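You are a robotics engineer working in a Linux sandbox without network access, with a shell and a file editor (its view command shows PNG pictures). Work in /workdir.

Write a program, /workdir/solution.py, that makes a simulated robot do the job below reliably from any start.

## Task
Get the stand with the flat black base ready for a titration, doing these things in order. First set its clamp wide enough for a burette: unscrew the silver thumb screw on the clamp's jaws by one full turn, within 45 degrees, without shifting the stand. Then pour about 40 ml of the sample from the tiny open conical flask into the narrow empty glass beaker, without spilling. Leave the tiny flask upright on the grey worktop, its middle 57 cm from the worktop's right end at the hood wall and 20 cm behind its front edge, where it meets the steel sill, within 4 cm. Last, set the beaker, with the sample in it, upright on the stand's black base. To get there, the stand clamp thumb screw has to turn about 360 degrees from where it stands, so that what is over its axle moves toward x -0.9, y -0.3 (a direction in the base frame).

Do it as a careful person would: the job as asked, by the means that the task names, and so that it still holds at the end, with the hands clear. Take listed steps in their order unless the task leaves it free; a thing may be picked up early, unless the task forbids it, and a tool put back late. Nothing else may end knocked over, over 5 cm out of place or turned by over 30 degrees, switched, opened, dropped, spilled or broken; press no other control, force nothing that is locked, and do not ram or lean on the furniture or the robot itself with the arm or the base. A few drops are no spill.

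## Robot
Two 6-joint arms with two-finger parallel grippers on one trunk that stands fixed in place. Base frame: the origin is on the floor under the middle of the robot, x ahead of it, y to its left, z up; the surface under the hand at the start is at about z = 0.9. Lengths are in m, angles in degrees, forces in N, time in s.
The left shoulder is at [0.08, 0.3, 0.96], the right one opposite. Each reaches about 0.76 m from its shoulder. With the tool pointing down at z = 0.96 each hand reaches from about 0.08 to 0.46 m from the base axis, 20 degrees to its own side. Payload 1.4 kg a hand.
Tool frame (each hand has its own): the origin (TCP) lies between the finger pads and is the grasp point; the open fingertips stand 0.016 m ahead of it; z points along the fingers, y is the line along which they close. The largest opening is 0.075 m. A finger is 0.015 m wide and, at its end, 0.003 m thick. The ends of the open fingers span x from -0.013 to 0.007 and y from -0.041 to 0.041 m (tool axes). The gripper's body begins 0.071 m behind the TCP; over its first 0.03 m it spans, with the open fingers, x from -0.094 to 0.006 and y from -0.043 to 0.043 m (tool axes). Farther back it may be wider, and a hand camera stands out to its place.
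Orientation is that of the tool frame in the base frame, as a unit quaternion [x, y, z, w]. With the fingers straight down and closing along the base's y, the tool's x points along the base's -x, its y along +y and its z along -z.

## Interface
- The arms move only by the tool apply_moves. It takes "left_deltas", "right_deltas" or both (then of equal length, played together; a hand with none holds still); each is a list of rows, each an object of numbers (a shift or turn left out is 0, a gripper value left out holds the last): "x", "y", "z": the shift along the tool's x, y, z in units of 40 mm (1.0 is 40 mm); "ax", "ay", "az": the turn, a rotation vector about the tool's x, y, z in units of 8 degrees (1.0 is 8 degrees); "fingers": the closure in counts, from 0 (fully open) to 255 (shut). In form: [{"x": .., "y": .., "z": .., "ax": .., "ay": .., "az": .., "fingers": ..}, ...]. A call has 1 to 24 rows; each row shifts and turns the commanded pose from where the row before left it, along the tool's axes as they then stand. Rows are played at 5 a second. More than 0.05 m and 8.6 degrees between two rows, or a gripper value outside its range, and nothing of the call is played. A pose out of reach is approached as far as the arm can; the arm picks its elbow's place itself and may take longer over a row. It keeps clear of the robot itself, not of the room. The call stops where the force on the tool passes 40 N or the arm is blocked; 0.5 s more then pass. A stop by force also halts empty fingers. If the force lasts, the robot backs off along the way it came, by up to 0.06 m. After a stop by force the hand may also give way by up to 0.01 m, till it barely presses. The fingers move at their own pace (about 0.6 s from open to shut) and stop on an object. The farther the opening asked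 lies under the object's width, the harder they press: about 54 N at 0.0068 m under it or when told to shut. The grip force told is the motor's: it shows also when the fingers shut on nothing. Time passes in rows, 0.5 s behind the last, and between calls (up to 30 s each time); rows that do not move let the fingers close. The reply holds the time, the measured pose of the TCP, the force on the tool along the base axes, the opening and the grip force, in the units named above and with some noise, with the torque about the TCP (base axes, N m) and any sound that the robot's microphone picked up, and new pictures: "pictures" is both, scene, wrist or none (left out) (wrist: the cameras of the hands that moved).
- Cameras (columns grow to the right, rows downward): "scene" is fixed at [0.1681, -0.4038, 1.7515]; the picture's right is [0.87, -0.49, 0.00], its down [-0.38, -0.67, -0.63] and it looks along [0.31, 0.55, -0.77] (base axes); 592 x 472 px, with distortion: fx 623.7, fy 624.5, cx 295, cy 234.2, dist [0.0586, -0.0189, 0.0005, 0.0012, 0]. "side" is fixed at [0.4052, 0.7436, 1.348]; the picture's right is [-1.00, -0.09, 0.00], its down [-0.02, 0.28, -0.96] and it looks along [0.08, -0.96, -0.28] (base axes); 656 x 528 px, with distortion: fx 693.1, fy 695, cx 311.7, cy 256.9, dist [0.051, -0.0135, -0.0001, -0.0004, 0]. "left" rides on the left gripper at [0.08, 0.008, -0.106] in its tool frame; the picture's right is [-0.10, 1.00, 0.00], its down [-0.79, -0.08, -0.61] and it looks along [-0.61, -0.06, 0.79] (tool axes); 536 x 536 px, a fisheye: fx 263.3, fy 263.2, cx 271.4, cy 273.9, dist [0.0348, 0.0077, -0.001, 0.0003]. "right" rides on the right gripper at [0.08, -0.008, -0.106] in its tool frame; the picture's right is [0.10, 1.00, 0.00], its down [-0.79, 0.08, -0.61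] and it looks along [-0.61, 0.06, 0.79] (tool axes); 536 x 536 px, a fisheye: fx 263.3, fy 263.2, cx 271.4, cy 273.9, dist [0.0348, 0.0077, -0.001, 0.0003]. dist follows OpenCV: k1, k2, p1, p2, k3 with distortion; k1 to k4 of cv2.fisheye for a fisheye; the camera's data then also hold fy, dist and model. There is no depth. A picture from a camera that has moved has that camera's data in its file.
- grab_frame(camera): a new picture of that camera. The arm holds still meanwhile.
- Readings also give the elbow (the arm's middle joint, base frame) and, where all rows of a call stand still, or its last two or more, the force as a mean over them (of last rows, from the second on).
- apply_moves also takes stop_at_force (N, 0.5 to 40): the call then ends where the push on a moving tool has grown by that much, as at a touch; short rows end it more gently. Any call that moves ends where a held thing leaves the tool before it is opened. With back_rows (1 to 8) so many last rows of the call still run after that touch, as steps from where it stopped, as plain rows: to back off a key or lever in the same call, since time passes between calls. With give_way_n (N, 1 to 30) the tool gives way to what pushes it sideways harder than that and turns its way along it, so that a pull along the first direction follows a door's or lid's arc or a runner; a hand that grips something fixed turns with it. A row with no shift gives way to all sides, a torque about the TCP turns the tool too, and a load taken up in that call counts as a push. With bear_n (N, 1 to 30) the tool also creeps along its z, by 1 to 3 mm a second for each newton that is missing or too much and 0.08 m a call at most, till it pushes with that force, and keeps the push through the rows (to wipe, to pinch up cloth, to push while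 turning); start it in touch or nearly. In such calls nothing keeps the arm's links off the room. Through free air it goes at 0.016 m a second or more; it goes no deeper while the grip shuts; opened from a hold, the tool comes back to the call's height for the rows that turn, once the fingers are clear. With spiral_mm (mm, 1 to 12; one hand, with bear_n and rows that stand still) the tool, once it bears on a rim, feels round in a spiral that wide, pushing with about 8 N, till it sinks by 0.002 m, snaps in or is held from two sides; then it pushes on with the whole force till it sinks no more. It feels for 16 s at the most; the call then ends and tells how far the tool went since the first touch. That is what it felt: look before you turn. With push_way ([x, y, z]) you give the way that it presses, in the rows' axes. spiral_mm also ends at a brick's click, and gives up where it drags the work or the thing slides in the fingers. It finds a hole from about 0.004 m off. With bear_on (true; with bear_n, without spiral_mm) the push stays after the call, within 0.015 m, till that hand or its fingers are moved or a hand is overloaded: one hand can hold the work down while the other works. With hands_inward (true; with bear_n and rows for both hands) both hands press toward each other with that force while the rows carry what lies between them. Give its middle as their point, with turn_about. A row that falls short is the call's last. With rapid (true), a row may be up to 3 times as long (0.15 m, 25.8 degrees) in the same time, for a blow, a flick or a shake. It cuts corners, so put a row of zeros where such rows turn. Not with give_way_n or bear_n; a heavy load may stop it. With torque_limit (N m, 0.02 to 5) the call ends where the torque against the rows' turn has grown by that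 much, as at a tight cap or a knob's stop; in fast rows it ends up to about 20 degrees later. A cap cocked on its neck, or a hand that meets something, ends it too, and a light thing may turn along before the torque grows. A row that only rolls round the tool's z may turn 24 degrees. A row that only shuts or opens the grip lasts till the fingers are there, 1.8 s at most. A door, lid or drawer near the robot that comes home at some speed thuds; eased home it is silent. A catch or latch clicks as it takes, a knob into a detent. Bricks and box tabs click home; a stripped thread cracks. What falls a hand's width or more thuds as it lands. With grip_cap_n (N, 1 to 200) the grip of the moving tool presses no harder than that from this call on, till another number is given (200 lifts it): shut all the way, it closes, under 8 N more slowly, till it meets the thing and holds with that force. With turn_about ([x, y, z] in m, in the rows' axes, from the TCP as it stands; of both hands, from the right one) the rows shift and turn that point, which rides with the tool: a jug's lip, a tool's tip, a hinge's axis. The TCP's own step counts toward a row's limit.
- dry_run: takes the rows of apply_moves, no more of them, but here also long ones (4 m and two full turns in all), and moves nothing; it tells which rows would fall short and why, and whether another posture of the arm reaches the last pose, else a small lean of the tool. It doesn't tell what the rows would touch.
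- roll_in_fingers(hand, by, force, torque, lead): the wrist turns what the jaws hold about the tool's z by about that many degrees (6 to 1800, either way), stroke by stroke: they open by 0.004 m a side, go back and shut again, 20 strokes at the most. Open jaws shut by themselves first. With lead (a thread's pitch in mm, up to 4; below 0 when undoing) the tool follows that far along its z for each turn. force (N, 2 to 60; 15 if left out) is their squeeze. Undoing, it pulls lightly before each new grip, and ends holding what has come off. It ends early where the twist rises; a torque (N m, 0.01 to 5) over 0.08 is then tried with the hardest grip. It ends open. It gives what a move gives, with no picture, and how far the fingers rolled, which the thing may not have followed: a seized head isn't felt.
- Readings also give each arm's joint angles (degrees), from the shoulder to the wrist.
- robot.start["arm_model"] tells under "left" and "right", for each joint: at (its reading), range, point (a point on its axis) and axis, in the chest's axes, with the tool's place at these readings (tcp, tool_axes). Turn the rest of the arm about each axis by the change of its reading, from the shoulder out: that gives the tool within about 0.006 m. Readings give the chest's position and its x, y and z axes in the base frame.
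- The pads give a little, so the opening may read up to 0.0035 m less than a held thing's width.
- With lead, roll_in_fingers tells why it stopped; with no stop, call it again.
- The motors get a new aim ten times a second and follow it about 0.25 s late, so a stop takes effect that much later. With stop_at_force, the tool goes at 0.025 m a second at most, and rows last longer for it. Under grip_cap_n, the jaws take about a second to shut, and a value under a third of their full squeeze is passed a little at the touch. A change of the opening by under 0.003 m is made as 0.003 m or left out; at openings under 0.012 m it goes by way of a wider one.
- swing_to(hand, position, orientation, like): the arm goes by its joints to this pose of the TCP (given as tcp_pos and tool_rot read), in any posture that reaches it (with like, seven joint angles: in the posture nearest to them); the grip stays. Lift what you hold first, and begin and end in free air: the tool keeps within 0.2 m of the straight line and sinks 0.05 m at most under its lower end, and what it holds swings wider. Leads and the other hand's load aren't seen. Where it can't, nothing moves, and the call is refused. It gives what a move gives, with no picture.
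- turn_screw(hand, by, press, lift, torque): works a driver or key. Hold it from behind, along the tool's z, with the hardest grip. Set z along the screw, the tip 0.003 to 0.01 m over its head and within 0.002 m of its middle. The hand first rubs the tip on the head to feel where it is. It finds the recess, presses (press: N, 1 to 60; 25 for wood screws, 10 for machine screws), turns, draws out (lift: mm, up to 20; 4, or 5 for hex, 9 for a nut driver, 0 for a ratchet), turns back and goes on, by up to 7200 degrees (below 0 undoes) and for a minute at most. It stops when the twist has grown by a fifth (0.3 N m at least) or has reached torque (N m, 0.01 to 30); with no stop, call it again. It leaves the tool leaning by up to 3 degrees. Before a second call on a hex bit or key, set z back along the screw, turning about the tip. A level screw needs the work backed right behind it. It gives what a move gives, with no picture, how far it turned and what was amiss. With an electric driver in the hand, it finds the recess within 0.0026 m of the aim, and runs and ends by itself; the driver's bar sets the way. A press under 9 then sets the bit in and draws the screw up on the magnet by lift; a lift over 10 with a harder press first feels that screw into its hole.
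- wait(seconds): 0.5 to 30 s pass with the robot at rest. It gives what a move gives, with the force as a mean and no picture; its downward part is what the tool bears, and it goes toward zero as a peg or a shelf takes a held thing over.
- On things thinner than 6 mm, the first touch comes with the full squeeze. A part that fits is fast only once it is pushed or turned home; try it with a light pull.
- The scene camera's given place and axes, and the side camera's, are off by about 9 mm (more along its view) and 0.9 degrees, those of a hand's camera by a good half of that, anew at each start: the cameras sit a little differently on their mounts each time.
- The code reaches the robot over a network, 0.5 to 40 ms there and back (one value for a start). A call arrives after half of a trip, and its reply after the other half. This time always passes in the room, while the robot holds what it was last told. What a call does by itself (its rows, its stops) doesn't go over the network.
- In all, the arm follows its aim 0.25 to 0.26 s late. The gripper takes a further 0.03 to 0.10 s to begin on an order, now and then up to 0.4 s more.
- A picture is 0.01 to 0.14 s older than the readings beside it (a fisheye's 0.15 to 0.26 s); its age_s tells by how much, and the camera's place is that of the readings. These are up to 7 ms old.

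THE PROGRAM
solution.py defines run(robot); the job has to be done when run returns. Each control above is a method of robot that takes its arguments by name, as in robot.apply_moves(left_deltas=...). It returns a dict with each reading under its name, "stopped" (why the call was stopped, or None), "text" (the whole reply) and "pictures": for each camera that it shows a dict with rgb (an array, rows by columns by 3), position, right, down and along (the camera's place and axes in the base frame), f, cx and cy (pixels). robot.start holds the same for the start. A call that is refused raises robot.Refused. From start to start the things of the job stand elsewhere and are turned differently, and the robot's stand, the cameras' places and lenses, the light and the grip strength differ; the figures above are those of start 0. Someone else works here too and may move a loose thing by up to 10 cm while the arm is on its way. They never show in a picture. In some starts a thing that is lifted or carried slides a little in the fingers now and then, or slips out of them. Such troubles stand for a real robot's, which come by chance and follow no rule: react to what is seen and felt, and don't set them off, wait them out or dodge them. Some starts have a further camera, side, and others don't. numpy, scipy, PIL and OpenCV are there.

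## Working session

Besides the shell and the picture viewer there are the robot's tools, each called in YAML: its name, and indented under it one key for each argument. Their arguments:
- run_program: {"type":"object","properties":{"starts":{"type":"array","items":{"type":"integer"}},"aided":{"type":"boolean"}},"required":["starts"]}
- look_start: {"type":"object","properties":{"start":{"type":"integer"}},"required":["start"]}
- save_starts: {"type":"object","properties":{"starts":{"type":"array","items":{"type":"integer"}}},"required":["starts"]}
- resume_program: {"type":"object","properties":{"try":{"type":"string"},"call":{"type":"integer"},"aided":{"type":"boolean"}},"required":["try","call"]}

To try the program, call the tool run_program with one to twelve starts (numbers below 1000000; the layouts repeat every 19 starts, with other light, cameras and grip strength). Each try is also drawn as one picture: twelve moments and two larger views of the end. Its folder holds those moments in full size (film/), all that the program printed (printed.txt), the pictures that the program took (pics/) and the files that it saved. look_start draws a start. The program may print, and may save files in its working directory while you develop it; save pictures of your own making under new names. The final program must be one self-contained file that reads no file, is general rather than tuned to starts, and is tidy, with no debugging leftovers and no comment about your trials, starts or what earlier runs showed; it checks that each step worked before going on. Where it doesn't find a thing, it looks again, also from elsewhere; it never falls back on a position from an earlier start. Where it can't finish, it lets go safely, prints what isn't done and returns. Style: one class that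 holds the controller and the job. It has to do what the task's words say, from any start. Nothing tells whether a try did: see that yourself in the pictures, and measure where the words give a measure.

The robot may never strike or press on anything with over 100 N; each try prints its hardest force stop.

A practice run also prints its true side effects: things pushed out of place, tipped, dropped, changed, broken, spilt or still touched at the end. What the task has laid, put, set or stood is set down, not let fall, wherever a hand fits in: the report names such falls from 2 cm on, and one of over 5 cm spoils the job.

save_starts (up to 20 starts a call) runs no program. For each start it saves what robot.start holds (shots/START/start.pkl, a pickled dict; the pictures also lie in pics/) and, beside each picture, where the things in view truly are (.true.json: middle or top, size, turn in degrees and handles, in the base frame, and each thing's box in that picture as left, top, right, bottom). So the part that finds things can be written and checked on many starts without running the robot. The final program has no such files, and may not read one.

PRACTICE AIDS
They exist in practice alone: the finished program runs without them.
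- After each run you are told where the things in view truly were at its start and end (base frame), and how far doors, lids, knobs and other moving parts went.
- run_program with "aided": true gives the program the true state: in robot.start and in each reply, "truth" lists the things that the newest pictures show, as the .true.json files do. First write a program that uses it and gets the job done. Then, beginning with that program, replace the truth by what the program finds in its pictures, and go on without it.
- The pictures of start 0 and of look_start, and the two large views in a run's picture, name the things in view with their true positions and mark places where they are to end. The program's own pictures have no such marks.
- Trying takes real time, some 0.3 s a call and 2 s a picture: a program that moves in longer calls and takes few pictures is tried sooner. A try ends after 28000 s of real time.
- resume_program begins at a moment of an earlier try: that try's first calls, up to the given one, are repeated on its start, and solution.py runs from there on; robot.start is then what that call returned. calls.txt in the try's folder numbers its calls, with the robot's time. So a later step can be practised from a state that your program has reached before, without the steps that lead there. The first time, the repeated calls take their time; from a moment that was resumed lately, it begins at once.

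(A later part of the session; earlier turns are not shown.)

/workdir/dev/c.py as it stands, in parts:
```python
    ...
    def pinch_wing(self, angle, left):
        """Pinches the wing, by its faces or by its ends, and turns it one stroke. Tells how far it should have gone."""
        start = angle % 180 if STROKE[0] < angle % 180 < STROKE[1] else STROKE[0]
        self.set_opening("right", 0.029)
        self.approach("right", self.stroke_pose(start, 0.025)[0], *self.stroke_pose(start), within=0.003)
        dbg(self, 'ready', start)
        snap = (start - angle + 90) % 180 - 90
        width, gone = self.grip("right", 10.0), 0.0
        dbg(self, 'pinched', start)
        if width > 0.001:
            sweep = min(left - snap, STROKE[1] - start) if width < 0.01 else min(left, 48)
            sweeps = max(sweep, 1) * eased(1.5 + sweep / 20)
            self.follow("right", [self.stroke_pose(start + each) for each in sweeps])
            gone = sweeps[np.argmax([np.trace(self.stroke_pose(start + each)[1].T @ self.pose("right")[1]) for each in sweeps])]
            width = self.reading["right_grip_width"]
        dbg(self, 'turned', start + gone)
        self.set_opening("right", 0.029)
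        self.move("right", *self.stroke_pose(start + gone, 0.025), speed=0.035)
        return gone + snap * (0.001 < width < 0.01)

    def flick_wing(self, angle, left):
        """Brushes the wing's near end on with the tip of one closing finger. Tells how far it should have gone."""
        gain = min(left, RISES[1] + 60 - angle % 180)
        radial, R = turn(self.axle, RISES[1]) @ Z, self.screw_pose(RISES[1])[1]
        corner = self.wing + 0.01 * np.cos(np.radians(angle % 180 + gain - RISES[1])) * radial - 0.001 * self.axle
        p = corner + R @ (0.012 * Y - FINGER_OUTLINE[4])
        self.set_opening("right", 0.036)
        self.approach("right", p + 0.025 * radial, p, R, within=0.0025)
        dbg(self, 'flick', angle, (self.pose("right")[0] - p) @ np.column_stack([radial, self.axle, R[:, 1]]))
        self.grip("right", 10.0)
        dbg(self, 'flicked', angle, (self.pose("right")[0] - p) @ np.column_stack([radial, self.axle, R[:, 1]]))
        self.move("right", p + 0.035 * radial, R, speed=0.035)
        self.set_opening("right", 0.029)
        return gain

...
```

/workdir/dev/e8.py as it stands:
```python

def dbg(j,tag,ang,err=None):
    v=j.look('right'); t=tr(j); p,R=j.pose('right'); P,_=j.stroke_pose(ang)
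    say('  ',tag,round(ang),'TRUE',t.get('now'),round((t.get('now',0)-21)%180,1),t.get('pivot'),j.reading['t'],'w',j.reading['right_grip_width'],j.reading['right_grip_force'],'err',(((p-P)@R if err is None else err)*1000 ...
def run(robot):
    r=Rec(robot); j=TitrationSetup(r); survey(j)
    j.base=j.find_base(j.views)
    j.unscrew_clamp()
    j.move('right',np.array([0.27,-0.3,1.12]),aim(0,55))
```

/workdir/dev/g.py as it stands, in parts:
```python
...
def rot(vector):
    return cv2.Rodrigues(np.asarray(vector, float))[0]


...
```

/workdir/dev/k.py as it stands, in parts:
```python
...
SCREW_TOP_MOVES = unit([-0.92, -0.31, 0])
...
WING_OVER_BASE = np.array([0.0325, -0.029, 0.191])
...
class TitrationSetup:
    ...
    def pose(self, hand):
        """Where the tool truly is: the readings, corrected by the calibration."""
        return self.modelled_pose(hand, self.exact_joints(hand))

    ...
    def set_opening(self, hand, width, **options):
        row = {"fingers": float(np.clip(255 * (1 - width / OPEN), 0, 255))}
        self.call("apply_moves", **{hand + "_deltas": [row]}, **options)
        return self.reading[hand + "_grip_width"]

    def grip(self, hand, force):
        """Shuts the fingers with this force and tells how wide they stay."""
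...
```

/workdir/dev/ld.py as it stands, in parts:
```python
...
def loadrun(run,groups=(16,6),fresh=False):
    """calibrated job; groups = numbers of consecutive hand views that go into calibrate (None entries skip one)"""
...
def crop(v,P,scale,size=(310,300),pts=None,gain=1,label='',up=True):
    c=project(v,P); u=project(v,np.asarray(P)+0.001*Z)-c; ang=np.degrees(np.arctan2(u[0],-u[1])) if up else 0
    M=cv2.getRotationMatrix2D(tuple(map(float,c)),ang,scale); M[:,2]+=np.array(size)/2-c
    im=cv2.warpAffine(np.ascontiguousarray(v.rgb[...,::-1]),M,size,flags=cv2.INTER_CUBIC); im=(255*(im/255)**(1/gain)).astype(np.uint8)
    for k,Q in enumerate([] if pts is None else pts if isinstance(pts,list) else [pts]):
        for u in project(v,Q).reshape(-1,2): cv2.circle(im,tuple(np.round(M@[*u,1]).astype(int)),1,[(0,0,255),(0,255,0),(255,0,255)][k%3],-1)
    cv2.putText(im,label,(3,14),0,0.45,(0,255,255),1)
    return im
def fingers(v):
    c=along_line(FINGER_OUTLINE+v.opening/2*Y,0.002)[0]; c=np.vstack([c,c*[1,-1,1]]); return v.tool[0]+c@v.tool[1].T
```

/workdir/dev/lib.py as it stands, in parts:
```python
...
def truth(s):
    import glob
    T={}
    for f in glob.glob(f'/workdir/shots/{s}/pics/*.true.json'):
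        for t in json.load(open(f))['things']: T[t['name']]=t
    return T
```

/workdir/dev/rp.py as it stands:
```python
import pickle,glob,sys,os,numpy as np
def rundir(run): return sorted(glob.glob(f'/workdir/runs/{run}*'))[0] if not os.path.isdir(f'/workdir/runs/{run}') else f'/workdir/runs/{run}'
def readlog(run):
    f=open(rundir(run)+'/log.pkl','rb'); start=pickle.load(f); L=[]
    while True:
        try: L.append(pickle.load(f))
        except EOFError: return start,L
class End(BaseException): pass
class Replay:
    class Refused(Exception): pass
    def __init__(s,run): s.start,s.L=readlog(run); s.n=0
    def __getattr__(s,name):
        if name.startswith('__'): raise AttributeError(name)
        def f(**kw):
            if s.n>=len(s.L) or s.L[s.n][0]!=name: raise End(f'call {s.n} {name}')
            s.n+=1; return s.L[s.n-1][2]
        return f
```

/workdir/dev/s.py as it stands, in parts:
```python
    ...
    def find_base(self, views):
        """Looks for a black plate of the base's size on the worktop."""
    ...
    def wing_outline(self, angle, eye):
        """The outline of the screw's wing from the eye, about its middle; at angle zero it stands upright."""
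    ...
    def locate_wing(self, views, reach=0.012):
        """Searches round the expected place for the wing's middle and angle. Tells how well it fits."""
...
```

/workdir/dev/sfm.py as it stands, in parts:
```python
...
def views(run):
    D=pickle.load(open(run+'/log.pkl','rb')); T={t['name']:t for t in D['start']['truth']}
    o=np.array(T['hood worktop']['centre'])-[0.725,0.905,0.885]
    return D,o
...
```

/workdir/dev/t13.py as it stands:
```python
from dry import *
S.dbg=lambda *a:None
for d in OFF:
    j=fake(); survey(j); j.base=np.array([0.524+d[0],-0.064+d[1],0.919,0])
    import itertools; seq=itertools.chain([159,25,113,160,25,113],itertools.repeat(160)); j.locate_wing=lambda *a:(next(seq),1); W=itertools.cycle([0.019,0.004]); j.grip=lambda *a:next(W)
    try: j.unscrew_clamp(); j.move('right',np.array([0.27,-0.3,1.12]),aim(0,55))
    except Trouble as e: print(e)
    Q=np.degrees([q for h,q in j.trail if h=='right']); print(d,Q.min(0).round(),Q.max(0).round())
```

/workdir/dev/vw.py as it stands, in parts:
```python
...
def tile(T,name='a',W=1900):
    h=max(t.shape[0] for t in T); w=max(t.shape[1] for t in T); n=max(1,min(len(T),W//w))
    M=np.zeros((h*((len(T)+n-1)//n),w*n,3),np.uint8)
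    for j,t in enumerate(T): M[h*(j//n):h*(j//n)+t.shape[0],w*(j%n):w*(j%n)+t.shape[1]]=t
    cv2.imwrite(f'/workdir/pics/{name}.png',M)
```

```bash
cd /workdir; cut -c1-200 runs/011_start5/dbg.txt; echo; cut -c1-200 runs/011_start4/dbg.txt; cd dev; python3 - <<'E'
import rp
for r in ('011_start5','011_start4'):
    s,L=rp.readlog(r)
    for n,kw,rep in L[-6:]:
        print(n,{k:(len(v) if isinstance(v,list) else v) for k,v in kw.items()},rep.get('stopped'),rep.get('right_grip_width'),rep.get('right_grip_force'),rep.get('right_tcp_pos'))
    print(L[-1][2]['text'][:600])
E
```

```text
base 1.2260754 [ 0.5758 -0.0061  0.9151  0.0244] 0.9159179155023174
wing 0.574399906694889 0.5371731495857239 [ 0.      0.0025 -0.001 ] 160
      miss [ 0.1  2.5 -2.2] [0. 0. 0.]
      miss [2.  0.7 0.8] [ 0.   1.5 -1.3]
   ready 41 TRUE 14.3 173.3 [0.603, -0.03, 1.11] 110.7 w 0.0286 0.0 err [-0.1  2.  -0.9] [-4.7, -0.7, -1.3]
   pinched 41 TRUE 62.2 41.2 [0.603, -0.03, 1.11] 115.3 w 0.0043 13.2 err [ 0.7 -0.9 -0.4] [-6.7, -1.9, -0.2]
   turned 117 TRUE 132.9 111.9 [0.603, -0.03, 1.11] 122.5 w 0.0043 13.7 err [ 3.6 -0.6 -2.1] [0.3, 0.6, 2.3]
wing 0.6128165235122045 0.47593833843866984 [0.0005 0.     0.001 ] 115
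ANGLE 136.74305759419383 -1.7430575941938287 turned 135.0 132.9
      miss [-0.3 -1.8  1.3] [ 1.2  2.  -0.8]
   flick 295 TRUE 132.9 111.9 [0.603, -0.03, 1.11] 137.9 w 0.0365 0.1 err [-0.7 -1.5  1.4] [-4.6, -2.9, 0.0]
   flicked 295 TRUE 123.2 102.2 [0.603, -0.03, 1.11] 141.6 w 0.003 12.6 err [ -2.7  -1.1 -11.6] [-3.2, -2.0, 0.5]
wing 0.31938745419184367 0.2773149411876996 [-0.003  0.     0.002] 100
wing 0.49669607758522033 0.4801672241091728 [-0.004  0.008  0.006] 110
ANGLE 46.0 -51.0 turned 130.0 122.3
      miss [-0.6  0.7 -0.6] [ 1.   0.9 -0.1]
   flick 290 TRUE 122.3 101.3 [0.587, -0.049, 1.11] 191.4 w 0.0362 0.1 err [-0.5  0.8 -0.6] [-5.0, -2.7, -0.1]
   flicked 290 TRUE 122.3 101.3 [0.587, -0.049, 1.11] 195.5 w 0.01 8.3 err [ -2.6   0.5 -10.6] [-2.9, -1.6, 2.2]

base 1.2013236 [ 0.5239 -0.1751  0.9119 -0.0224] 0.9130061455671081
wing 0.6138797062635422 0.584259492456913 [0.    0.    0.001] 160
      miss [0.2 0.1 4.1] [0. 0. 0.]
      miss [-0.4 -0.  -3.2] [0.1 0.  2.4]
      miss [-0.6  0.8 -0.7] [-0.1  0.   0.5]
   ready 41 TRUE 32.2 11.2 [0.553, -0.18, 1.11] 108.1 w 0.0287 0.0 err [ 0.3 -0.9 -0.8] [-4.7, 0.0, -3.9]
   pinched 41 TRUE 62.1 41.1 [0.553, -0.181, 1.11] 111.8 w 0.0046 11.5 err [ 1.  -1.1 -0.2] [-1.8, -1.0, -0.1]
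   turned 117 TRUE 133.4 112.4 [0.553, -0.181, 1.11] 118.5 w 0.0049 12.0 err [ 2.  -0.2 -0.9] [-1.3, 0.7, 2.5]
wing 0.7005771680672963 0.5669983587662379 [0.     0.0005 0.0005] 115
ANGLE 136.74305759419383 -1.7430575941938287 turned 135.0 133.4
      miss [-0.2 -0.5  0.3] [-0.5  0.5  0.1]
   flick 295 TRUE 133.4 112.4 [0.553, -0.181, 1.11] 133.5 w 0.0357 0.0 err [-0.3 -0.4  0.3] [-4.3, -0.1, 0.9]
   flicked 295 TRUE 123.9 102.9 [0.553, -0.18, 1.11] 138.2 w 0.0032 10.7 err [ -2.8   1.9 -12. ] [-1.6, -0.9, 1.7]
apply_moves {'right_deltas': 5} None 0.0362 0.1 [0.61, -0.0523, 1.1011]
grab_frame {'camera': 'right'} None None None None
apply_moves {'right_deltas': 1, 'grip_cap_n': 10.0} None 0.01 7.8 [0.61, -0.052, 1.1114]
wait {'seconds': 0.5} None 0.01 8.3 [0.61, -0.052, 1.1114]
grab_frame {'camera': 'right'} None None None None
apply_moves {'right_deltas': 7} stopped in row 7 (right hand): the held thing left the tool; the commanded pose is now the measured one 0.0049 36.5 [0.5858, -0.0707, 1.1039]
t: 197.3
left_tcp_pos: [0.2679, 0.2999, 1.1208]
left_tool_rot: [-0.002, 0.953, -0.002, 0.304]
left_contact_force: [1.2, 0.1, 0.5]
left_ft_torque: [0.01, 0.0, 0.03]
left_grip_width: 0.0751
left_grip_force: 0.0
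left_joint angles: [-0.2, -27.1, 0.0, 95.2, 76.5, 89.8, 0.1]
left_elbow: [-0.0398, 0.2999, 1.195]
right_tcp_pos: [0.5858, -0.0707, 1.1039]
right_tool_rot: [-0.637, 0.12, -0.259, 0.716]
right_contact_force: [0.0, 0.4, 0.7]
right_ft_torque: [-0.05, -0.1, 0.27]
right_grip_width: 0.0049
right_grip_force: 36.5
right_joint angles: [15.3, 26.8, 0.0, 111.0, -60.4, 46.5, -90.4]
right_elbow: [0.194
apply_moves {'right_deltas': 5} None 0.0357 0.0 [0.5529, -0.2124, 1.0965]
grab_frame {'camera': 'right'} None None None None
apply_moves {'right_deltas': 1, 'grip_cap_n': 10.0} None 0.0032 10.8 [0.5533, -0.2147, 1.1091]
wait {'seconds': 0.5} None 0.0032 10.7 [0.5533, -0.2147, 1.1091]
grab_frame {'camera': 'right'} None None None None
apply_moves {'right_deltas': 7} stopped in row 7 (right hand): the held thing left the tool; the commanded pose is now the measured one 0.0007 0.1 [0.5188, -0.2236, 1.0938]
t: 140.4
left_tcp_pos: [0.2687, 0.3003, 1.1211]
left_tool_rot: [-0.002, 0.952, 0.001, 0.306]
left_contact_force: [0.9, -0.3, -0.9]
left_ft_torque: [0.01, 0.01, -0.02]
left_grip_width: 0.0749
left_grip_force: 0.0
left_joint angles: [0.0, -27.2, 0.0, 95.3, 76.2, 90.2, 0.1]
left_elbow: [-0.0409, 0.3, 1.195]
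right_tcp_pos: [0.5188, -0.2236, 1.0938]
right_tool_rot: [-0.64, 0.109, -0.228, 0.726]
right_contact_force: [0.2, 0.6, 1.1]
right_ft_torque: [0.01, -0.02, -0.01]
right_grip_width: 0.0007
right_grip_force: 0.1
right_joint angles: [-8.1, 19.0, 0.0, 130.3, -85.2, 20.9, -73.4]
right_elbow: [0.1652
```

```bash
cd /workdir/dev; export OMP_NUM_THREADS=1; cat vw.py | tail -12; cat > t18.py <<'E'
from ld import *
run=sys.argv[1]; j,L=loadrun(run)
j.base=j.find_base(j.views[:16]); j.axle=rot(j.base[3]*Z)@np.cross(Z,SCREW_TOP_MOVES); j.wing=j.base[:3]+rot(j.base[3]*Z)@WING_OVER_BASE
j.locate_wing(j.views[16:22],0.008)
ims=[]
for k in map(int,sys.argv[2:]):
    v=L[k]; now=v.truth.get('stand clamp thumb screw',{}).get('now',0)
    ims.append(crop(v,j.wing,6,(420,400),[fingers(v),j.wing+j.wing_outline(now+159,v.p)[0]],1.3,f'{k} {now}'))
tile(ims,2)
E
python3 t18.py 011_start4 1 2 6 7
```

```text
    if grid:
        for a in np.arange(np.ceil(ur[0]/grid),ur[1]/grid):
            for b in np.arange(np.ceil(vr[0]/grid),vr[1]/grid):
                x,y=int(round((a*grid-ur[0])/res)),int(round((vr[1]-b*grid)/res))
                cv2.circle(im,(x,y),2 if a%5==0 and b%5==0 else 1,(0,0,255) if a==0 or b==0 else (0,255,0),-1)
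    cv2.putText(im,label,(4,16),0,0.5,(0,255,255),1)
    return im
def tile(T,name='a',W=1900):
    h=max(t.shape[0] for t in T); w=max(t.shape[1] for t in T); n=max(1,min(len(T),W//w))
    M=np.zeros((h*((len(T)+n-1)//n),w*n,3),np.uint8)
    for j,t in enumerate(T): M[h*(j//n):h*(j//n)+t.shape[0],w*(j%n):w*(j%n)+t.shape[1]]=t
    cv2.imwrite(f'/workdir/pics/{name}.png',M)
base 1.1996871 [ 0.524  -0.1739  0.911  -0.0212] 0.9177881434892602
wing 0.6138326933979988 0.5798420003056526 [ 0.     -0.0015  0.0015] 160
```

View /workdir/pics/a.png

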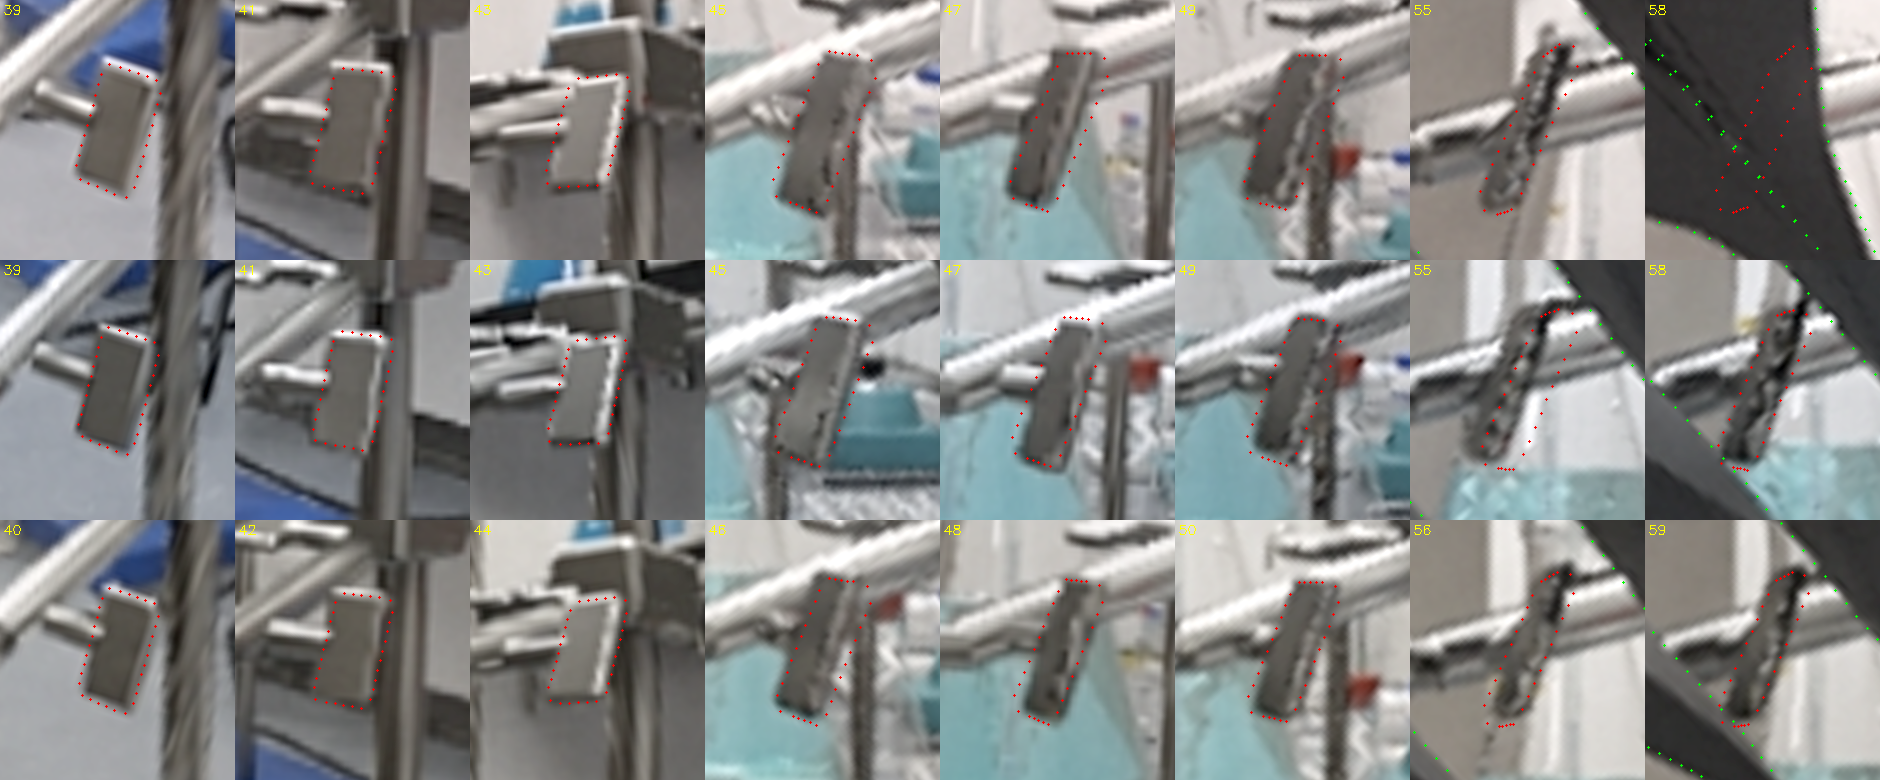

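View /workdir/pics/2.png

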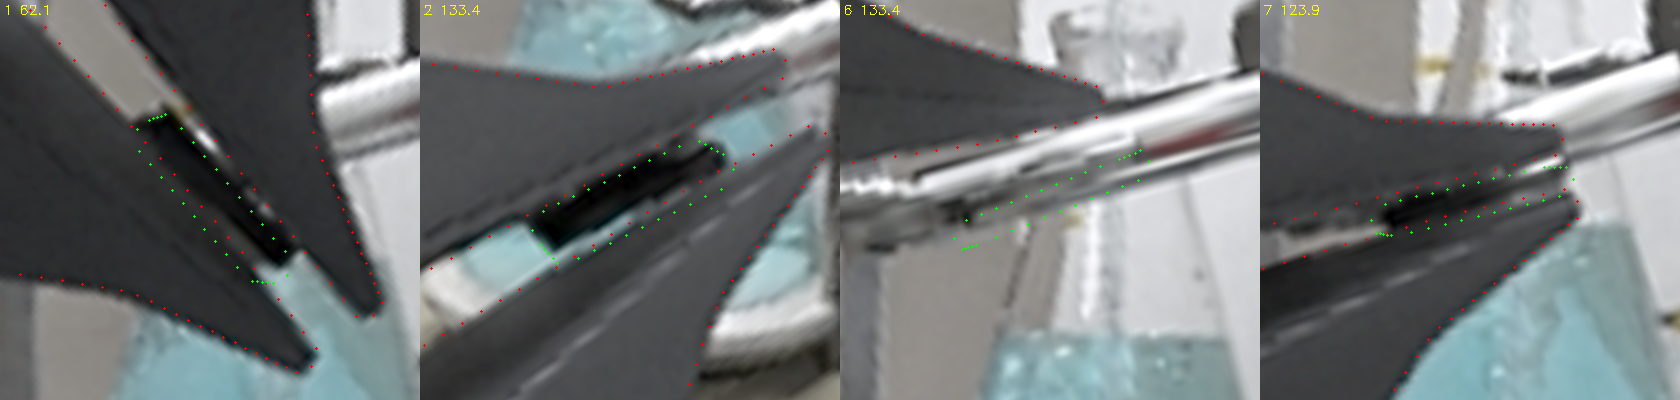

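```bash
cd /workdir/dev; python3 - <<'E'
s=open('c.py').read()
s=s.replace("* radial - 0.001 * self.axle","* radial + 0.003 * self.axle").replace("FINGER_OUTLINE[4]","FINGER_OUTLINE[3]")
s=s.replace('''        self.grip("right", 10.0)
        dbg(self, 'flicked', angle, (self.pose("right")[0] - p) @ np.column_stack([radial, self.axle, R[:, 1]]))
''','''        width = self.grip("right", 10.0)
        dbg(self, 'flicked', angle, (self.pose("right")[0] - p) @ np.column_stack([radial, self.axle, R[:, 1]]))
        if width > 0.0015:
            self.set_opening("right", 0.036)
''')
open('c.py','w').write(s)
E
export OMP_NUM_THREADS=1; ./build.sh g.py k.py s.py c.py harness.py sv.py e8.py; python3 t13.py
```

```text
(0, 0) [  -0.  -27.   56.  -72.   36. -110.] [ 38.  24. 143.  77. 109.  74.]
(0, -0.05) [  -0.  -27.   56.  -76.   28. -107.] [ 38.  23. 147.  77. 109.  74.]
(0, -0.1) [  -8.  -27.   56.  -84.   20. -107.] [ 38.  26. 149.  77. 109.  74.]
(0.05, -0.05) [  -0.  -27.   43.  -72.   28. -107.] [ 38.  39. 136.  77. 109.  74.]
(0.05, 0) [  -0.  -27.   45.  -68.   35. -110.] [ 38.  38. 133.  77. 109.  74.]
(0.05, 0.05) [  -0.  -27.   41.  -66.   41. -112.] [ 38.  41. 128.  77. 109.  74.]
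```

run_program:
  starts: [5,4]
  aided: true

```text
start 5: the program ran to its end; ended at 927 s after 478 calls; force stops 0; side effects: none; picture: runs/012_start5/film.png
truly, at the start (base frame, m): stand clamp thumb screw middle [0.607, -0.042, 1.11], turned to 0.0 degrees (shut 0.0, open 720.0); tiny conical flask middle [0.51, 0.2, 0.953], turned -90.0 degrees; narrow beaker middle [0.498, 0.118, 0.941], turned 173.0 degrees; hood worktop middle [0.775, 0.955, 0.885], turned -90.0 degrees; retort stand base top [0.567, -0.037, 0.919], turned -90.0 degrees; stir knob middle [0.479, 0.29, 0.966], turned to 90.0 degrees (shut 0.0, open 270.0); pump plug middle [0.341, -0.455, 0.985], turned -117.0 degrees; spare hose middle [0.477, -0.21, 0.892]; pliers handle middle [0.507, -0.318, 0.907], turned to -0.0 degrees (shut 0.0, open 24.0); heat knob middle [0.479, 0.385, 0.966], turned to 0.0 degrees (shut 0.0, open 270.0); pliers middle [0.521, -0.291, 0.907], turned 173.0 degrees; white wipe middle [0.542, -0.386, 0.901], its own corners [[0.486, -0.359, 0.901], [0.489, -0.359, 0.902], [0.598, -0.362, 0.902], [0.595, -0.362, 0.901]], 55% lying open; hotplate stirrer middle [0.563, 0.338, 1.15], turned -90.0 degrees; cold water valve middle [0.33, -0.451, 1.135], turned to 180.0 degrees (shut 0.0, open 180.0); vacuum hose middle [0.366, -0.531, 0.706]; filter flask middle [0.63, -0.271, 0.975], turned -90.0 degrees
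truly, at the end (base frame, m): stand clamp thumb screw middle [0.607, -0.042, 1.11], turned to 124.3 degrees (shut 0.0, open 720.0); tiny conical flask middle [0.51, 0.2, 0.953], turned -90.0 degrees; narrow beaker middle [0.498, 0.118, 0.941], turned 173.0 degrees; hood worktop middle [0.775, 0.955, 0.885], turned -90.0 degrees; retort stand base top [0.568, -0.037, 0.919], turned -90.0 degrees; cold water valve middle [0.33, -0.451, 1.135], turned to 180.0 degrees (shut 0.0, open 180.0); air valve middle [0.33, -0.451, 1.209], turned to -0.0 degrees (shut 0.0, open 180.0); pump plug middle [0.341, -0.455, 0.985], turned -117.0 degrees; nitrogen valve middle [0.33, -0.451, 1.279], turned to -0.0 degrees (shut 0.0, open 180.0); stir knob middle [0.479, 0.29, 0.966], turned to 90.0 degrees (shut 0.0, open 270.0); heat knob middle [0.479, 0.385, 0.966], turned to 0.0 degrees (shut 0.0, open 270.0); pliers handle middle [0.507, -0.318, 0.907], turned to -0.0 degrees (shut 0.0, open 24.0); spare hose middle [0.477, -0.21, 0.892]; pliers middle [0.521, -0.291, 0.907], turned 173.0 degrees; large flask middle [0.598, 0.34, 1.101], turned -104.0 degrees; second hood grey valve middle [0.346, -0.635, 1.108], turned to 0.0 degrees (shut 0.0, open 180.0)
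truly, parts that move: stand clamp thumb screw turns from 0 (shut) to 720 (open) degrees: 0 at the start, 0 to 133.3 on the way, 124.3 at the end; stir knob turns from 0 (shut) to 270 (open) degrees: 90 at the start, 90 to 90 on the way, 90 at the end; pliers handle turns from 0 (shut) to 24 (open) degrees: -0 at the start, -0 to -0 on the way, -0 at the end; heat knob turns from 0 (shut) to 270 (open) degrees: 0 at the start, 0 to 0 on the way, 0 at the end; cold water valve turns from 0 (shut) to 180 (open) degrees: 180 at the start, 180 to 180 on the way, 180 at the end; air valve turns from 0 (shut) to 180 (open) degrees: -0 at the start, -0 to -0 on the way, -0 at the end; nitrogen valve turns from 0 (shut) to 180 (open) degrees: -0 at the start, -0 to -0 on the way, -0 at the end; stand clamp jaw turns from 0 (shut) to 55 (open) degrees: 0.1 at the start, 0.1 to 0.1 on the way, 0.1 at the end

start 4: the program ran to its end; ended at 834 s after 459 calls; force stops 0; side effects: none; picture: runs/012_start4/film.png
truly, at the start (base frame, m): stand clamp thumb screw middle [0.557, -0.192, 1.11], turned to 0.0 degrees (shut 0.0, open 720.0); tiny conical flask middle [0.481, 0.051, 0.953], turned -65.0 degrees; narrow beaker middle [0.474, -0.044, 0.941], turned -76.0 degrees; hood worktop middle [0.725, 0.805, 0.885], turned -90.0 degrees; retort stand base top [0.517, -0.187, 0.919], turned -90.0 degrees; heat knob middle [0.429, 0.235, 0.966], turned to 0.0 degrees (shut 0.0, open 270.0); pump plug middle [0.291, -0.605, 0.985], turned -117.0 degrees; cold water valve middle [0.28, -0.601, 1.135], turned to 180.0 degrees (shut 0.0, open 180.0); stir knob middle [0.429, 0.14, 0.966], turned to 90.0 degrees (shut 0.0, open 270.0); air valve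 middle [0.28, -0.601, 1.209], turned to -0.0 degrees (shut 0.0, open 180.0); pliers handle middle [0.457, -0.468, 0.907], turned to -0.0 degrees (shut 0.0, open 24.0); spare hose middle [0.427, -0.36, 0.892]; hotplate stirrer middle [0.513, 0.188, 1.15], turned -90.0 degrees; pliers middle [0.471, -0.441, 0.907], turned 173.0 degrees; large flask middle [0.548, 0.19, 1.101], turned -104.0 degrees; nitrogen valve middle [0.28, -0.601, 1.279], turned to -0.0 degrees (shut 0.0, open 180.0)
truly, at the end (base frame, m): stand clamp thumb screw middle [0.557, -0.192, 1.11], turned to 126.1 degrees (shut 0.0, open 720.0); tiny conical flask middle [0.481, 0.051, 0.953], turned -65.0 degrees; narrow beaker middle [0.474, -0.044, 0.941], turned -76.0 degrees; hood worktop middle [0.725, 0.805, 0.885], turned -90.0 degrees; retort stand base top [0.518, -0.187, 0.919], turned -90.0 degrees; heat knob middle [0.429, 0.235, 0.966], turned to 0.0 degrees (shut 0.0, open 270.0); stir knob middle [0.429, 0.14, 0.966], turned to 90.0 degrees (shut 0.0, open 270.0); stand clamp jaw middle [0.527, -0.175, 1.109], turned to 0.1 degrees (shut 0.0, open 55.0); spare hose middle [0.427, -0.36, 0.892]; cold water valve middle [0.28, -0.601, 1.135], turned to 180.0 degrees (shut 0.0, open 180.0); large flask middle [0.548, 0.19, 1.101], turned -104.0 degrees; thermometer middle [0.548, 0.186, 1.166], turned -135.0 degrees; air valve middle [0.28, -0.601, 1.209], turned to -0.0 degrees (shut 0.0, open 180.0); pliers middle [0.471, -0.441, 0.907], turned 173.0 degrees; hotplate stirrer middle [0.513, 0.188, 1.15], turned -90.0 degrees; filter cake middle [0.58, -0.422, 1.146], turned -47.0 degrees
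truly, parts that move: stand clamp thumb screw turns from 0 (shut) to 720 (open) degrees: 0 at the start, 0 to 133.5 on the way, 126.1 at the end; heat knob turns from 0 (shut) to 270 (open) degrees: 0 at the start, 0 to 0 on the way, 0 at the end; cold water valve turns from 0 (shut) to 180 (open) degrees: 180 at the start, 180 to 180 on the way, 180 at the end; stir knob turns from 0 (shut) to 270 (open) degrees: 90 at the start, 90 to 90 on the way, 90 at the end; air valve turns from 0 (shut) to 180 (open) degrees: -0 at the start, -0 to -0 on the way, -0 at the end; pliers handle turns from 0 (shut) to 24 (open) degrees: -0 at the start, -0 to -0 on the way, -0 at the end; nitrogen valve turns from 0 (shut) to 180 (open) degrees: -0 at the start, -0 to -0 on the way, -0 at the end; hotplate power switch turns from -11 (shut) to 11 (open) degrees: 11 at the start, 11 to 11 on the way, 11 at the end
```

```bash
cd /workdir; grep -v miss runs/012_start5/dbg.txt| cut -c1-170 ; echo; grep -v miss runs/012_start4/dbg.txt | cut -c1-170
```

```text
base 1.2312791 [ 0.575  -0.0089  0.9151  0.0153] 0.9064706860671398
wing 0.5696877151727676 0.5386762967705727 [0.0005 0.001  0.    ] 165
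   ready 41 TRUE 13.3 172.3 [0.603, -0.03, 1.11] 103.7 w 0.0286 0.0 err [-0.5  1.3 -0.8] [-1.5, -0.6, 0.5]
   pinched 41 TRUE 62.6 41.6 [0.603, -0.031, 1.11] 107.3 w 0.0041 12.6 err [ 1.7 -1.2 -0.2] [-6.1, -2.0, 0.0]
   turned 117 TRUE 133.3 112.3 [0.603, -0.031, 1.11] 114.0 w 0.0041 12.7 err [ 3.9  0.3 -1.4] [0.7, 0.8, 3.8]
wing 0.5792596920331319 0.46142466922601066 [0.0005 0.     0.0005] 115
ANGLE 131.74305759419383 -1.7430575941938287 turned 130.0 133.3
   flick 295 TRUE 133.3 112.3 [0.603, -0.031, 1.11] 129.9 w 0.0362 0.1 err [-0.8 -0.4  0.9] [-3.3, -2.0, 0.1]
   flicked 295 TRUE 124.2 103.2 [0.603, -0.031, 1.11] 134.2 w 0.003 13.4 err [ -2.3  -0.8 -10.6] [-3.7, -1.0, 0.6]
wing 0.7063683702548345 0.5886976971228918 [0.     0.0005 0.0005] 105
wing 0.6754141360521316 0.6363119247555733 [ 0.      0.0005 -0.001 ] 105
ANGLE 46.0 -56.0 turned 120.0 124.2
   flick 285 TRUE 124.2 103.2 [0.603, -0.031, 1.11] 182.3 w 0.0359 0.0 err [-1.5 -1.3  0.3] [-3.8, -2.9, 1.0]
   flicked 285 TRUE 124.0 103.0 [0.603, -0.031, 1.11] 186.5 w 0.003 13.2 err [ -3.1  -1.5 -11. ] [-2.1, -1.0, 0.7]
wing 0.6981761886676152 0.6038767061630885 [0.     0.0005 0.0005] 105
wing 0.6662460815906525 0.6324694374203682 [ 0.      0.     -0.0005] 105
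ANGLE 56.0 -56.0 turned 120.0 124.0
   flick 285 TRUE 124.0 103.0 [0.603, -0.031, 1.11] 234.4 w 0.0359 0.0 err [-0.5  0.1 -0.2] [-4.4, -1.6, 0.4]
   flicked 285 TRUE 123.8 102.8 [0.603, -0.031, 1.11] 238.0 w 0.003 7.6 err [ -2.6  -0.1 -11.4] [-2.9, -1.0, 1.8]
wing 0.7047465286652247 0.5701817079385122 [0.     0.     0.0005] 105
wing 0.6901858448982239 0.6534464198350907 [0. 0. 0.] 105
ANGLE 56.0 -56.0 turned 120.0 123.8
   flick 285 TRUE 123.8 102.8 [0.603, -0.031, 1.11] 287.8 w 0.0356 0.0 err [-1.5  0.6  0.2] [-4.3, -1.7, 0.4]
   flicked 285 TRUE 124.2 103.2 [0.603, -0.031, 1.11] 291.5 w 0.003 12.9 err [ -2.3   0.6 -11. ] [-3.4, -1.4, -0.3]
wing 0.7210138855377833 0.6800674055020015 [0.    0.001 0.   ] 105
wing 0.6784966689348221 0.6395489090681076 [ 0.     -0.0005  0.    ] 105
ANGLE 56.0 -56.0 turned 120.0 124.2
   flick 285 TRUE 124.2 103.2 [0.603, -0.031, 1.11] 341.8 w 0.0362 0.0 err [-0.  -0.5 -0.9] [-4.9, -1.7, 0.5]
   flicked 285 TRUE 124.5 103.5 [0.603, -0.031, 1.11] 345.6 w 0.003 21.4 err [ -1.2  -1.2 -10.5] [-3.1, -1.6, -0.3]
wing 0.6794631755352021 0.6019284673531851 [ 0.0005  0.0005 -0.0005] 105
wing 0.6833216857910156 0.648206003010273 [-0.0005 -0.001   0.0005] 105
ANGLE 56.0 -56.0 turned 120.0 124.5
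   flick 285 TRUE 124.5 103.5 [0.603, -0.03, 1.11] 400.1 w 0.0359 0.1 err [0.7 0.1 1.5] [-4.0, -1.5, -0.5]
   flicked 285 TRUE 124.4 103.4 [0.603, -0.03, 1.11] 403.6 w 0.003 9.8 err [ -1.2   0.4 -10.4] [-2.6, -1.4, -0.6]
wing 0.7098904510339101 0.6743904497226079 [0.0005 0.001  0.    ] 105
wing 0.6684523624181747 0.643646791279316 [ 0.      0.     -0.0005] 105
ANGLE 56.0 -56.0 turned 120.0 124.4
   flick 285 TRUE 124.4 103.4 [0.603, -0.03, 1.11] 458.6 w 0.0365 0.1 err [-0.9  0.5 -0.1] [-4.0, -1.7, 0.4]
   flicked 285 TRUE 124.0 103.0 [0.603, -0.03, 1.11] 462.7 w 0.003 13.1 err [ -2.1   0.2 -10.9] [-1.5, -0.4, 0.0]
wing 0.7110489308834076 0.5476618488629659 [0. 0. 0.] 105
wing 0.6673246723413467 0.6361972919106483 [0.     0.     0.0005] 105
ANGLE 56.0 -56.0 turned 120.0 124.0
   flick 285 TRUE 124.0 103.0 [0.603, -0.03, 1.11] 518.9 w 0.0359 0.1 err [-1.1  0.6 -0.1] [-5.2, -1.4, 0.1]
   flicked 285 TRUE 124.2 103.2 [0.603, -0.03, 1.11] 523.1 w 0.003 13.6 err [ -1.8   0.3 -10.4] [-3.2, -2.0, 0.0]
wing 0.6893085374434789 0.609196176926295 [0.0005 0.0005 0.    ] 105
wing 0.6680597594380379 0.6401049998402595 [-0.0005  0.0005 -0.0005] 105
ANGLE 56.0 -56.0 turned 120.0 124.2
   flick 285 TRUE 124.2 103.2 [0.603, -0.03, 1.11] 581.0 w 0.0359 0.1 err [-0.5  0.5 -0.5] [-4.5, -1.0, 1.0]
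   flicked 285 TRUE 123.8 102.8 [0.603, -0.03, 1.11] 585.2 w 0.003 12.8 err [ -1.9  -0.7 -10.9] [-1.2, -1.2, 0.2]
wing 0.7173672020435333 0.5451663513978322 [0. 0. 0.] 105
wing 0.6630307760834694 0.6318915838003158 [0.     0.     0.0005] 105
ANGLE 56.0 -56.0 turned 120.0 123.8
   flick 285 TRUE 123.8 102.8 [0.603, -0.03, 1.11] 643.5 w 0.0359 0.1 err [ 1.5 -0.   0.4] [-4.3, -1.2, 0.9]
   flicked 285 TRUE 126.7 105.7 [0.603, -0.03, 1.11] 647.5 w 0.003 8.4 err [ 0.4 -1.1 -9.9] [-3.0, -2.2, 1.2]
wing 0.6664953372875849 0.5282750389973323 [ 0.      0.     -0.0005] 110
wing 0.6708011904358864 0.639791262447834 [-0.0005  0.0005  0.    ] 105
ANGLE 56.0 -56.0 turned 120.0 126.1
   flick 285 TRUE 126.1 105.1 [0.603, -0.03, 1.11] 709.1 w 0.0359 0.2 err [-0.1  0.5  0.5] [-3.3, -1.6, 0.7]
   flicked 285 TRUE 124.5 103.5 [0.603, -0.03, 1.11] 713.2 w 0.003 13.4 err [ -1.2  -0.3 -10.6] [-2.9, -1.4, -1.2]
wing 0.7064240409930547 0.5914625628789266 [0.     0.0005 0.0005] 105
wing 0.6667828437685966 0.6396995434165 [ 0.      0.     -0.0005] 105
ANGLE 56.0 -56.0 turned 120.0 124.5
   flick 285 TRUE 124.5 103.5 [0.603, -0.03, 1.11] 778.3 w 0.0362 0.1 err [-0.5 -0.5  0.6] [-3.3, -1.9, 0.9]
   flicked 285 TRUE 123.8 102.8 [0.603, -0.03, 1.11] 782.4 w 0.003 13.3 err [ -1.9  -0.9 -10.6] [-4.2, -1.2, 0.1]
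wing 0.6937282939751943 0.6125744263331095 [ 0.001  -0.0005  0.    ] 105
wing 0.6530240657925606 0.6276311427354813 [0.    0.001 0.   ] 105
ANGLE 56.0 -56.0 turned 120.0 123.8
   flick 285 TRUE 123.8 102.8 [0.603, -0.03, 1.11] 851.0 w 0.0359 0.1 err [-0.1  0.7  1. ] [-4.2, -2.0, 0.1]
   flicked 285 TRUE 124.3 103.3 [0.603, -0.03, 1.11] 855.1 w 0.003 13.6 err [ -2.    0.1 -10.7] [-2.0, -2.0, 0.4]
wing 0.7144987841447195 0.671830057700475 [-0.0005  0.001   0.    ] 105
wing 0.6827409890294075 0.6528275904059411 [ 0.     -0.0005  0.    ] 105
ANGLE 56.0 -56.0 turned 120.0 124.3

base 1.1946975 [ 0.5251 -0.1742  0.9126 -0.0237] 0.9035022820787454
wing 0.6132719132304192 0.5894925886392594 [-0.0015 -0.0005  0.0015] 160
   ready 41 TRUE -0.0 159.0 [0.553, -0.18, 1.11] 99.2 w 0.0287 0.0 err [ 0.5 -1.8  0.3] [-5.3, 0.4, -3.4]
   pinched 41 TRUE 0.2 159.2 [0.553, -0.18, 1.11] 101.5 w 0.0192 13.3 err [ 1.3 -1.4  0.1] [-5.4, 0.1, -0.1]
   turned 76 TRUE 95.7 74.7 [0.553, -0.18, 1.11] 105.0 w 0.0028 10.2 err [ 2.8 -1.1 -0.9] [-0.9, 0.3, -0.3]
wing 0.6314144839843114 0.5816025964419047 [0.001  0.     0.0005] 75
ANGLE 95.89577199374912 -0.895771993749122 turned 95.0 95.7
   ready 75 TRUE 95.7 74.7 [0.553, -0.18, 1.11] 120.5 w 0.029 0.0 err [-1.4  0.  -0.4] [-4.3, 0.4, -0.5]
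   pinched 75 TRUE 94.5 73.5 [0.553, -0.18, 1.11] 124.4 w 0.0032 10.7 err [-0.4 -0.1 -0.3] [-3.5, -0.4, -0.3]
   turned 117 TRUE 133.4 112.4 [0.553, -0.18, 1.11] 128.7 w 0.0053 13.3 err [ 1.  -0.1 -0.8] [-1.8, 1.0, 1.7]
wing 0.710206595659256 0.5970558901627858 [-0.0005  0.0005  0.0005] 115
ANGLE 41.68096281325637 -1.6809628132563716 turned 135.0 133.5
   flick 295 TRUE 133.5 112.5 [0.553, -0.18, 1.11] 144.3 w 0.036 0.0 err [ 0.3 -0.3  1. ] [-4.4, 0.3, 0.1]
   flicked 295 TRUE 125.6 104.6 [0.553, -0.18, 1.11] 148.6 w 0.0032 12.2 err [ -0.8  -0.2 -10.5] [-2.3, -2.2, 1.3]
wing 0.7694359413782755 0.6056569806734721 [-0.0005  0.      0.    ] 110
wing 0.7088028800487518 0.6794499880075455 [-0.0005 -0.001  -0.0005] 105
ANGLE 46.0 -56.0 turned 125.0 125.7
   flick 285 TRUE 125.7 104.7 [0.553, -0.18, 1.11] 196.3 w 0.036 0.0 err [ 0.6  0.3 -0.4] [-3.9, -0.3, 1.4]
   flicked 285 TRUE 125.8 104.8 [0.553, -0.18, 1.11] 199.9 w 0.0028 11.9 err [ -1.4   1.5 -10.1] [-1.5, -1.0, 1.2]
wing 0.7571503363053004 0.6181875131527583 [0.0005 0.     0.    ] 105
wing 0.6893904864788055 0.6624413329362869 [ 0.0005 -0.001   0.    ] 105
ANGLE 56.0 -56.0 turned 125.0 125.8
   flick 285 TRUE 125.8 104.8 [0.553, -0.18, 1.11] 245.8 w 0.036 0.0 err [-0.4  0.5  1.8] [-5.6, -0.1, 1.1]
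   flicked 285 TRUE 125.4 104.4 [0.553, -0.18, 1.11] 250.1 w 0.0028 11.7 err [-1.5  1.5 -9.6] [-1.9, -2.0, 0.5]
wing 0.7164113803704579 0.6027440390984218 [0.     0.0005 0.0005] 105
wing 0.6764411586523056 0.6427168861031533 [ 0.001   0.002  -0.0015] 105
ANGLE 56.0 -56.0 turned 125.0 125.4
   flick 285 TRUE 125.4 104.4 [0.553, -0.18, 1.11] 298.5 w 0.036 0.1 err [-0.5 -0.9 -1. ] [-3.6, -0.8, 1.5]
   flicked 285 TRUE 125.0 104.0 [0.553, -0.18, 1.11] 302.7 w 0.0032 11.9 err [ -1.9  -0.6 -11.1] [-2.5, -1.3, -0.1]
wing 0.748070060412089 0.5760205874840418 [-0.0005  0.      0.    ] 105
wing 0.6949048840999603 0.667502007484436 [ 0.0005 -0.0005  0.    ] 105
ANGLE 56.0 -56.0 turned 125.0 125.0
   flick 285 TRUE 125.0 104.0 [0.553, -0.18, 1.11] 351.5 w 0.0357 0.0 err [-0.9 -0.1  0.4] [-5.2, -0.1, 2.1]
   flicked 285 TRUE 125.8 104.8 [0.553, -0.18, 1.11] 355.2 w 0.0032 10.7 err [ -2.1  -0.1 -10.6] [-2.6, -0.5, 0.2]
wing 0.7824934713045756 0.5844384721914927 [-0.0005  0.      0.    ] 105
wing 0.7145428386330605 0.6849146151542663 [ 0.     -0.0005  0.    ] 105
ANGLE 56.0 -56.0 turned 125.0 125.8
   flick 285 TRUE 125.8 104.8 [0.553, -0.18, 1.11] 404.9 w 0.0357 0.1 err [ 0.7 -0.5  0.4] [-3.2, 0.0, 1.0]
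   flicked 285 TRUE 126.1 105.1 [0.553, -0.18, 1.11] 408.4 w 0.0032 8.5 err [ -1.3  -0.1 -10.3] [-2.8, -0.8, 1.2]
wing 0.7337975949048996 0.580797262986501 [0. 0. 0.] 110
wing 0.6930017450451851 0.6594886249303817 [ 0.0005  0.     -0.0005] 110
ANGLE 56.0 -51.0 turned 130.0 126.1
   flick 290 TRUE 126.1 105.1 [0.553, -0.18, 1.11] 459.7 w 0.0353 0.1 err [ 0.5 -0.4 -0.4] [-2.7, -1.0, 0.1]
   flicked 290 TRUE 125.9 104.9 [0.553, -0.18, 1.11] 463.2 w 0.0032 10.4 err [ -1.1  -0.  -10.5] [-3.1, -0.4, 0.5]
wing 0.7730356305837631 0.5783579428990682 [0. 0. 0.] 105
wing 0.7187659618258476 0.6906203219294548 [ 0.     -0.0005  0.    ] 105
ANGLE 51.0 -56.0 turned 125.0 125.9
   flick 285 TRUE 125.9 104.9 [0.553, -0.181, 1.11] 514.5 w 0.036 0.2 err [ 0.   1.1 -0.5] [-3.9, -0.6, 0.5]
   flicked 285 TRUE 124.7 103.7 [0.553, -0.18, 1.11] 518.7 w 0.0028 11.9 err [ -2.2   1.4 -10.6] [-2.3, -1.4, 0.2]
wing 0.7824105620384216 0.5986759867270788 [0. 0. 0.] 105
wing 0.6940778547525406 0.6792230486869812 [-0.0005  0.      0.0005] 105
ANGLE 56.0 -56.0 turned 125.0 124.7
   flick 285 TRUE 124.7 103.7 [0.553, -0.18, 1.11] 573.3 w 0.0357 0.2 err [ 0.2  0.  -0. ] [-3.5, 0.2, 1.0]
   flicked 285 TRUE 125.5 104.5 [0.553, -0.18, 1.11] 576.9 w 0.0032 10.4 err [-2.2  1.4 -9.8] [-1.4, -0.7, 1.3]
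wing 0.77112459897995 0.6609626344839732 [ 0.0005  0.0005 -0.0005] 105
wing 0.69608363032341 0.6672923156619072 [0.     0.0005 0.    ] 105
ANGLE 56.0 -56.0 turned 125.0 125.5
   flick 285 TRUE 125.5 104.5 [0.553, -0.18, 1.11] 633.2 w 0.036 0.0 err [-1.1  0.1  0. ] [-4.1, 0.3, 0.9]
   flicked 285 TRUE 125.2 104.2 [0.553, -0.18, 1.11] 637.4 w 0.0032 11.2 err [ -2.8   1.  -10.6] [-3.0, -0.7, 0.7]
wing 0.7766244560480118 0.5919421990712483 [0. 0. 0.] 105
wing 0.6738015708327294 0.6548031595349312 [-0.0005 -0.0015  0.0005] 105
ANGLE 56.0 -56.0 turned 125.0 125.1
   flick 285 TRUE 125.1 104.1 [0.553, -0.18, 1.11] 698.4 w 0.0357 0.0 err [-0.2 -0.  -0.7] [-3.2, 0.2, 0.9]
   flicked 285 TRUE 125.5 104.5 [0.553, -0.18, 1.11] 702.1 w 0.0028 23.1 err [-1.9  1.4 -9.9] [-1.4, -0.9, 0.5]
wing 0.7734013191858927 0.5981040253241857 [0.0005 0.     0.    ] 105
wing 0.6674525454640389 0.6571146184206009 [ 0.     0.002 -0.001] 105
ANGLE 56.0 -56.0 turned 125.0 125.4
   flick 285 TRUE 125.4 104.4 [0.553, -0.18, 1.11] 763.9 w 0.0357 0.0 err [ 0.5  0.3 -0.2] [-3.5, -0.2, 0.0]
   flicked 285 TRUE 126.0 105.0 [0.553, -0.18, 1.11] 767.6 w 0.0028 22.8 err [ -1.1   0.5 -10.8] [-3.0, 0.3, -0.2]
wing 0.7040219448010127 0.566591783563296 [0.     0.     0.0005] 105
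wing 0.6874199312925339 0.6560901087522506 [0.0005 0.     0.    ] 105
ANGLE 56.0 -56.0 turned 125.0 126.1
```

```bash
cd /workdir/dev; export OMP_NUM_THREADS=1; sed -i 's/tile(ims,2)/tile(ims)/' t18.py; python3 t18.py 012_start5 6 7 17 18
```

```text
base 1.2342546 [ 0.575  -0.008   0.9152  0.0158] 0.9029646845394288
wing 0.568768338561058 0.5410660681128502 [ 0.001   0.0005 -0.0005] 160
```

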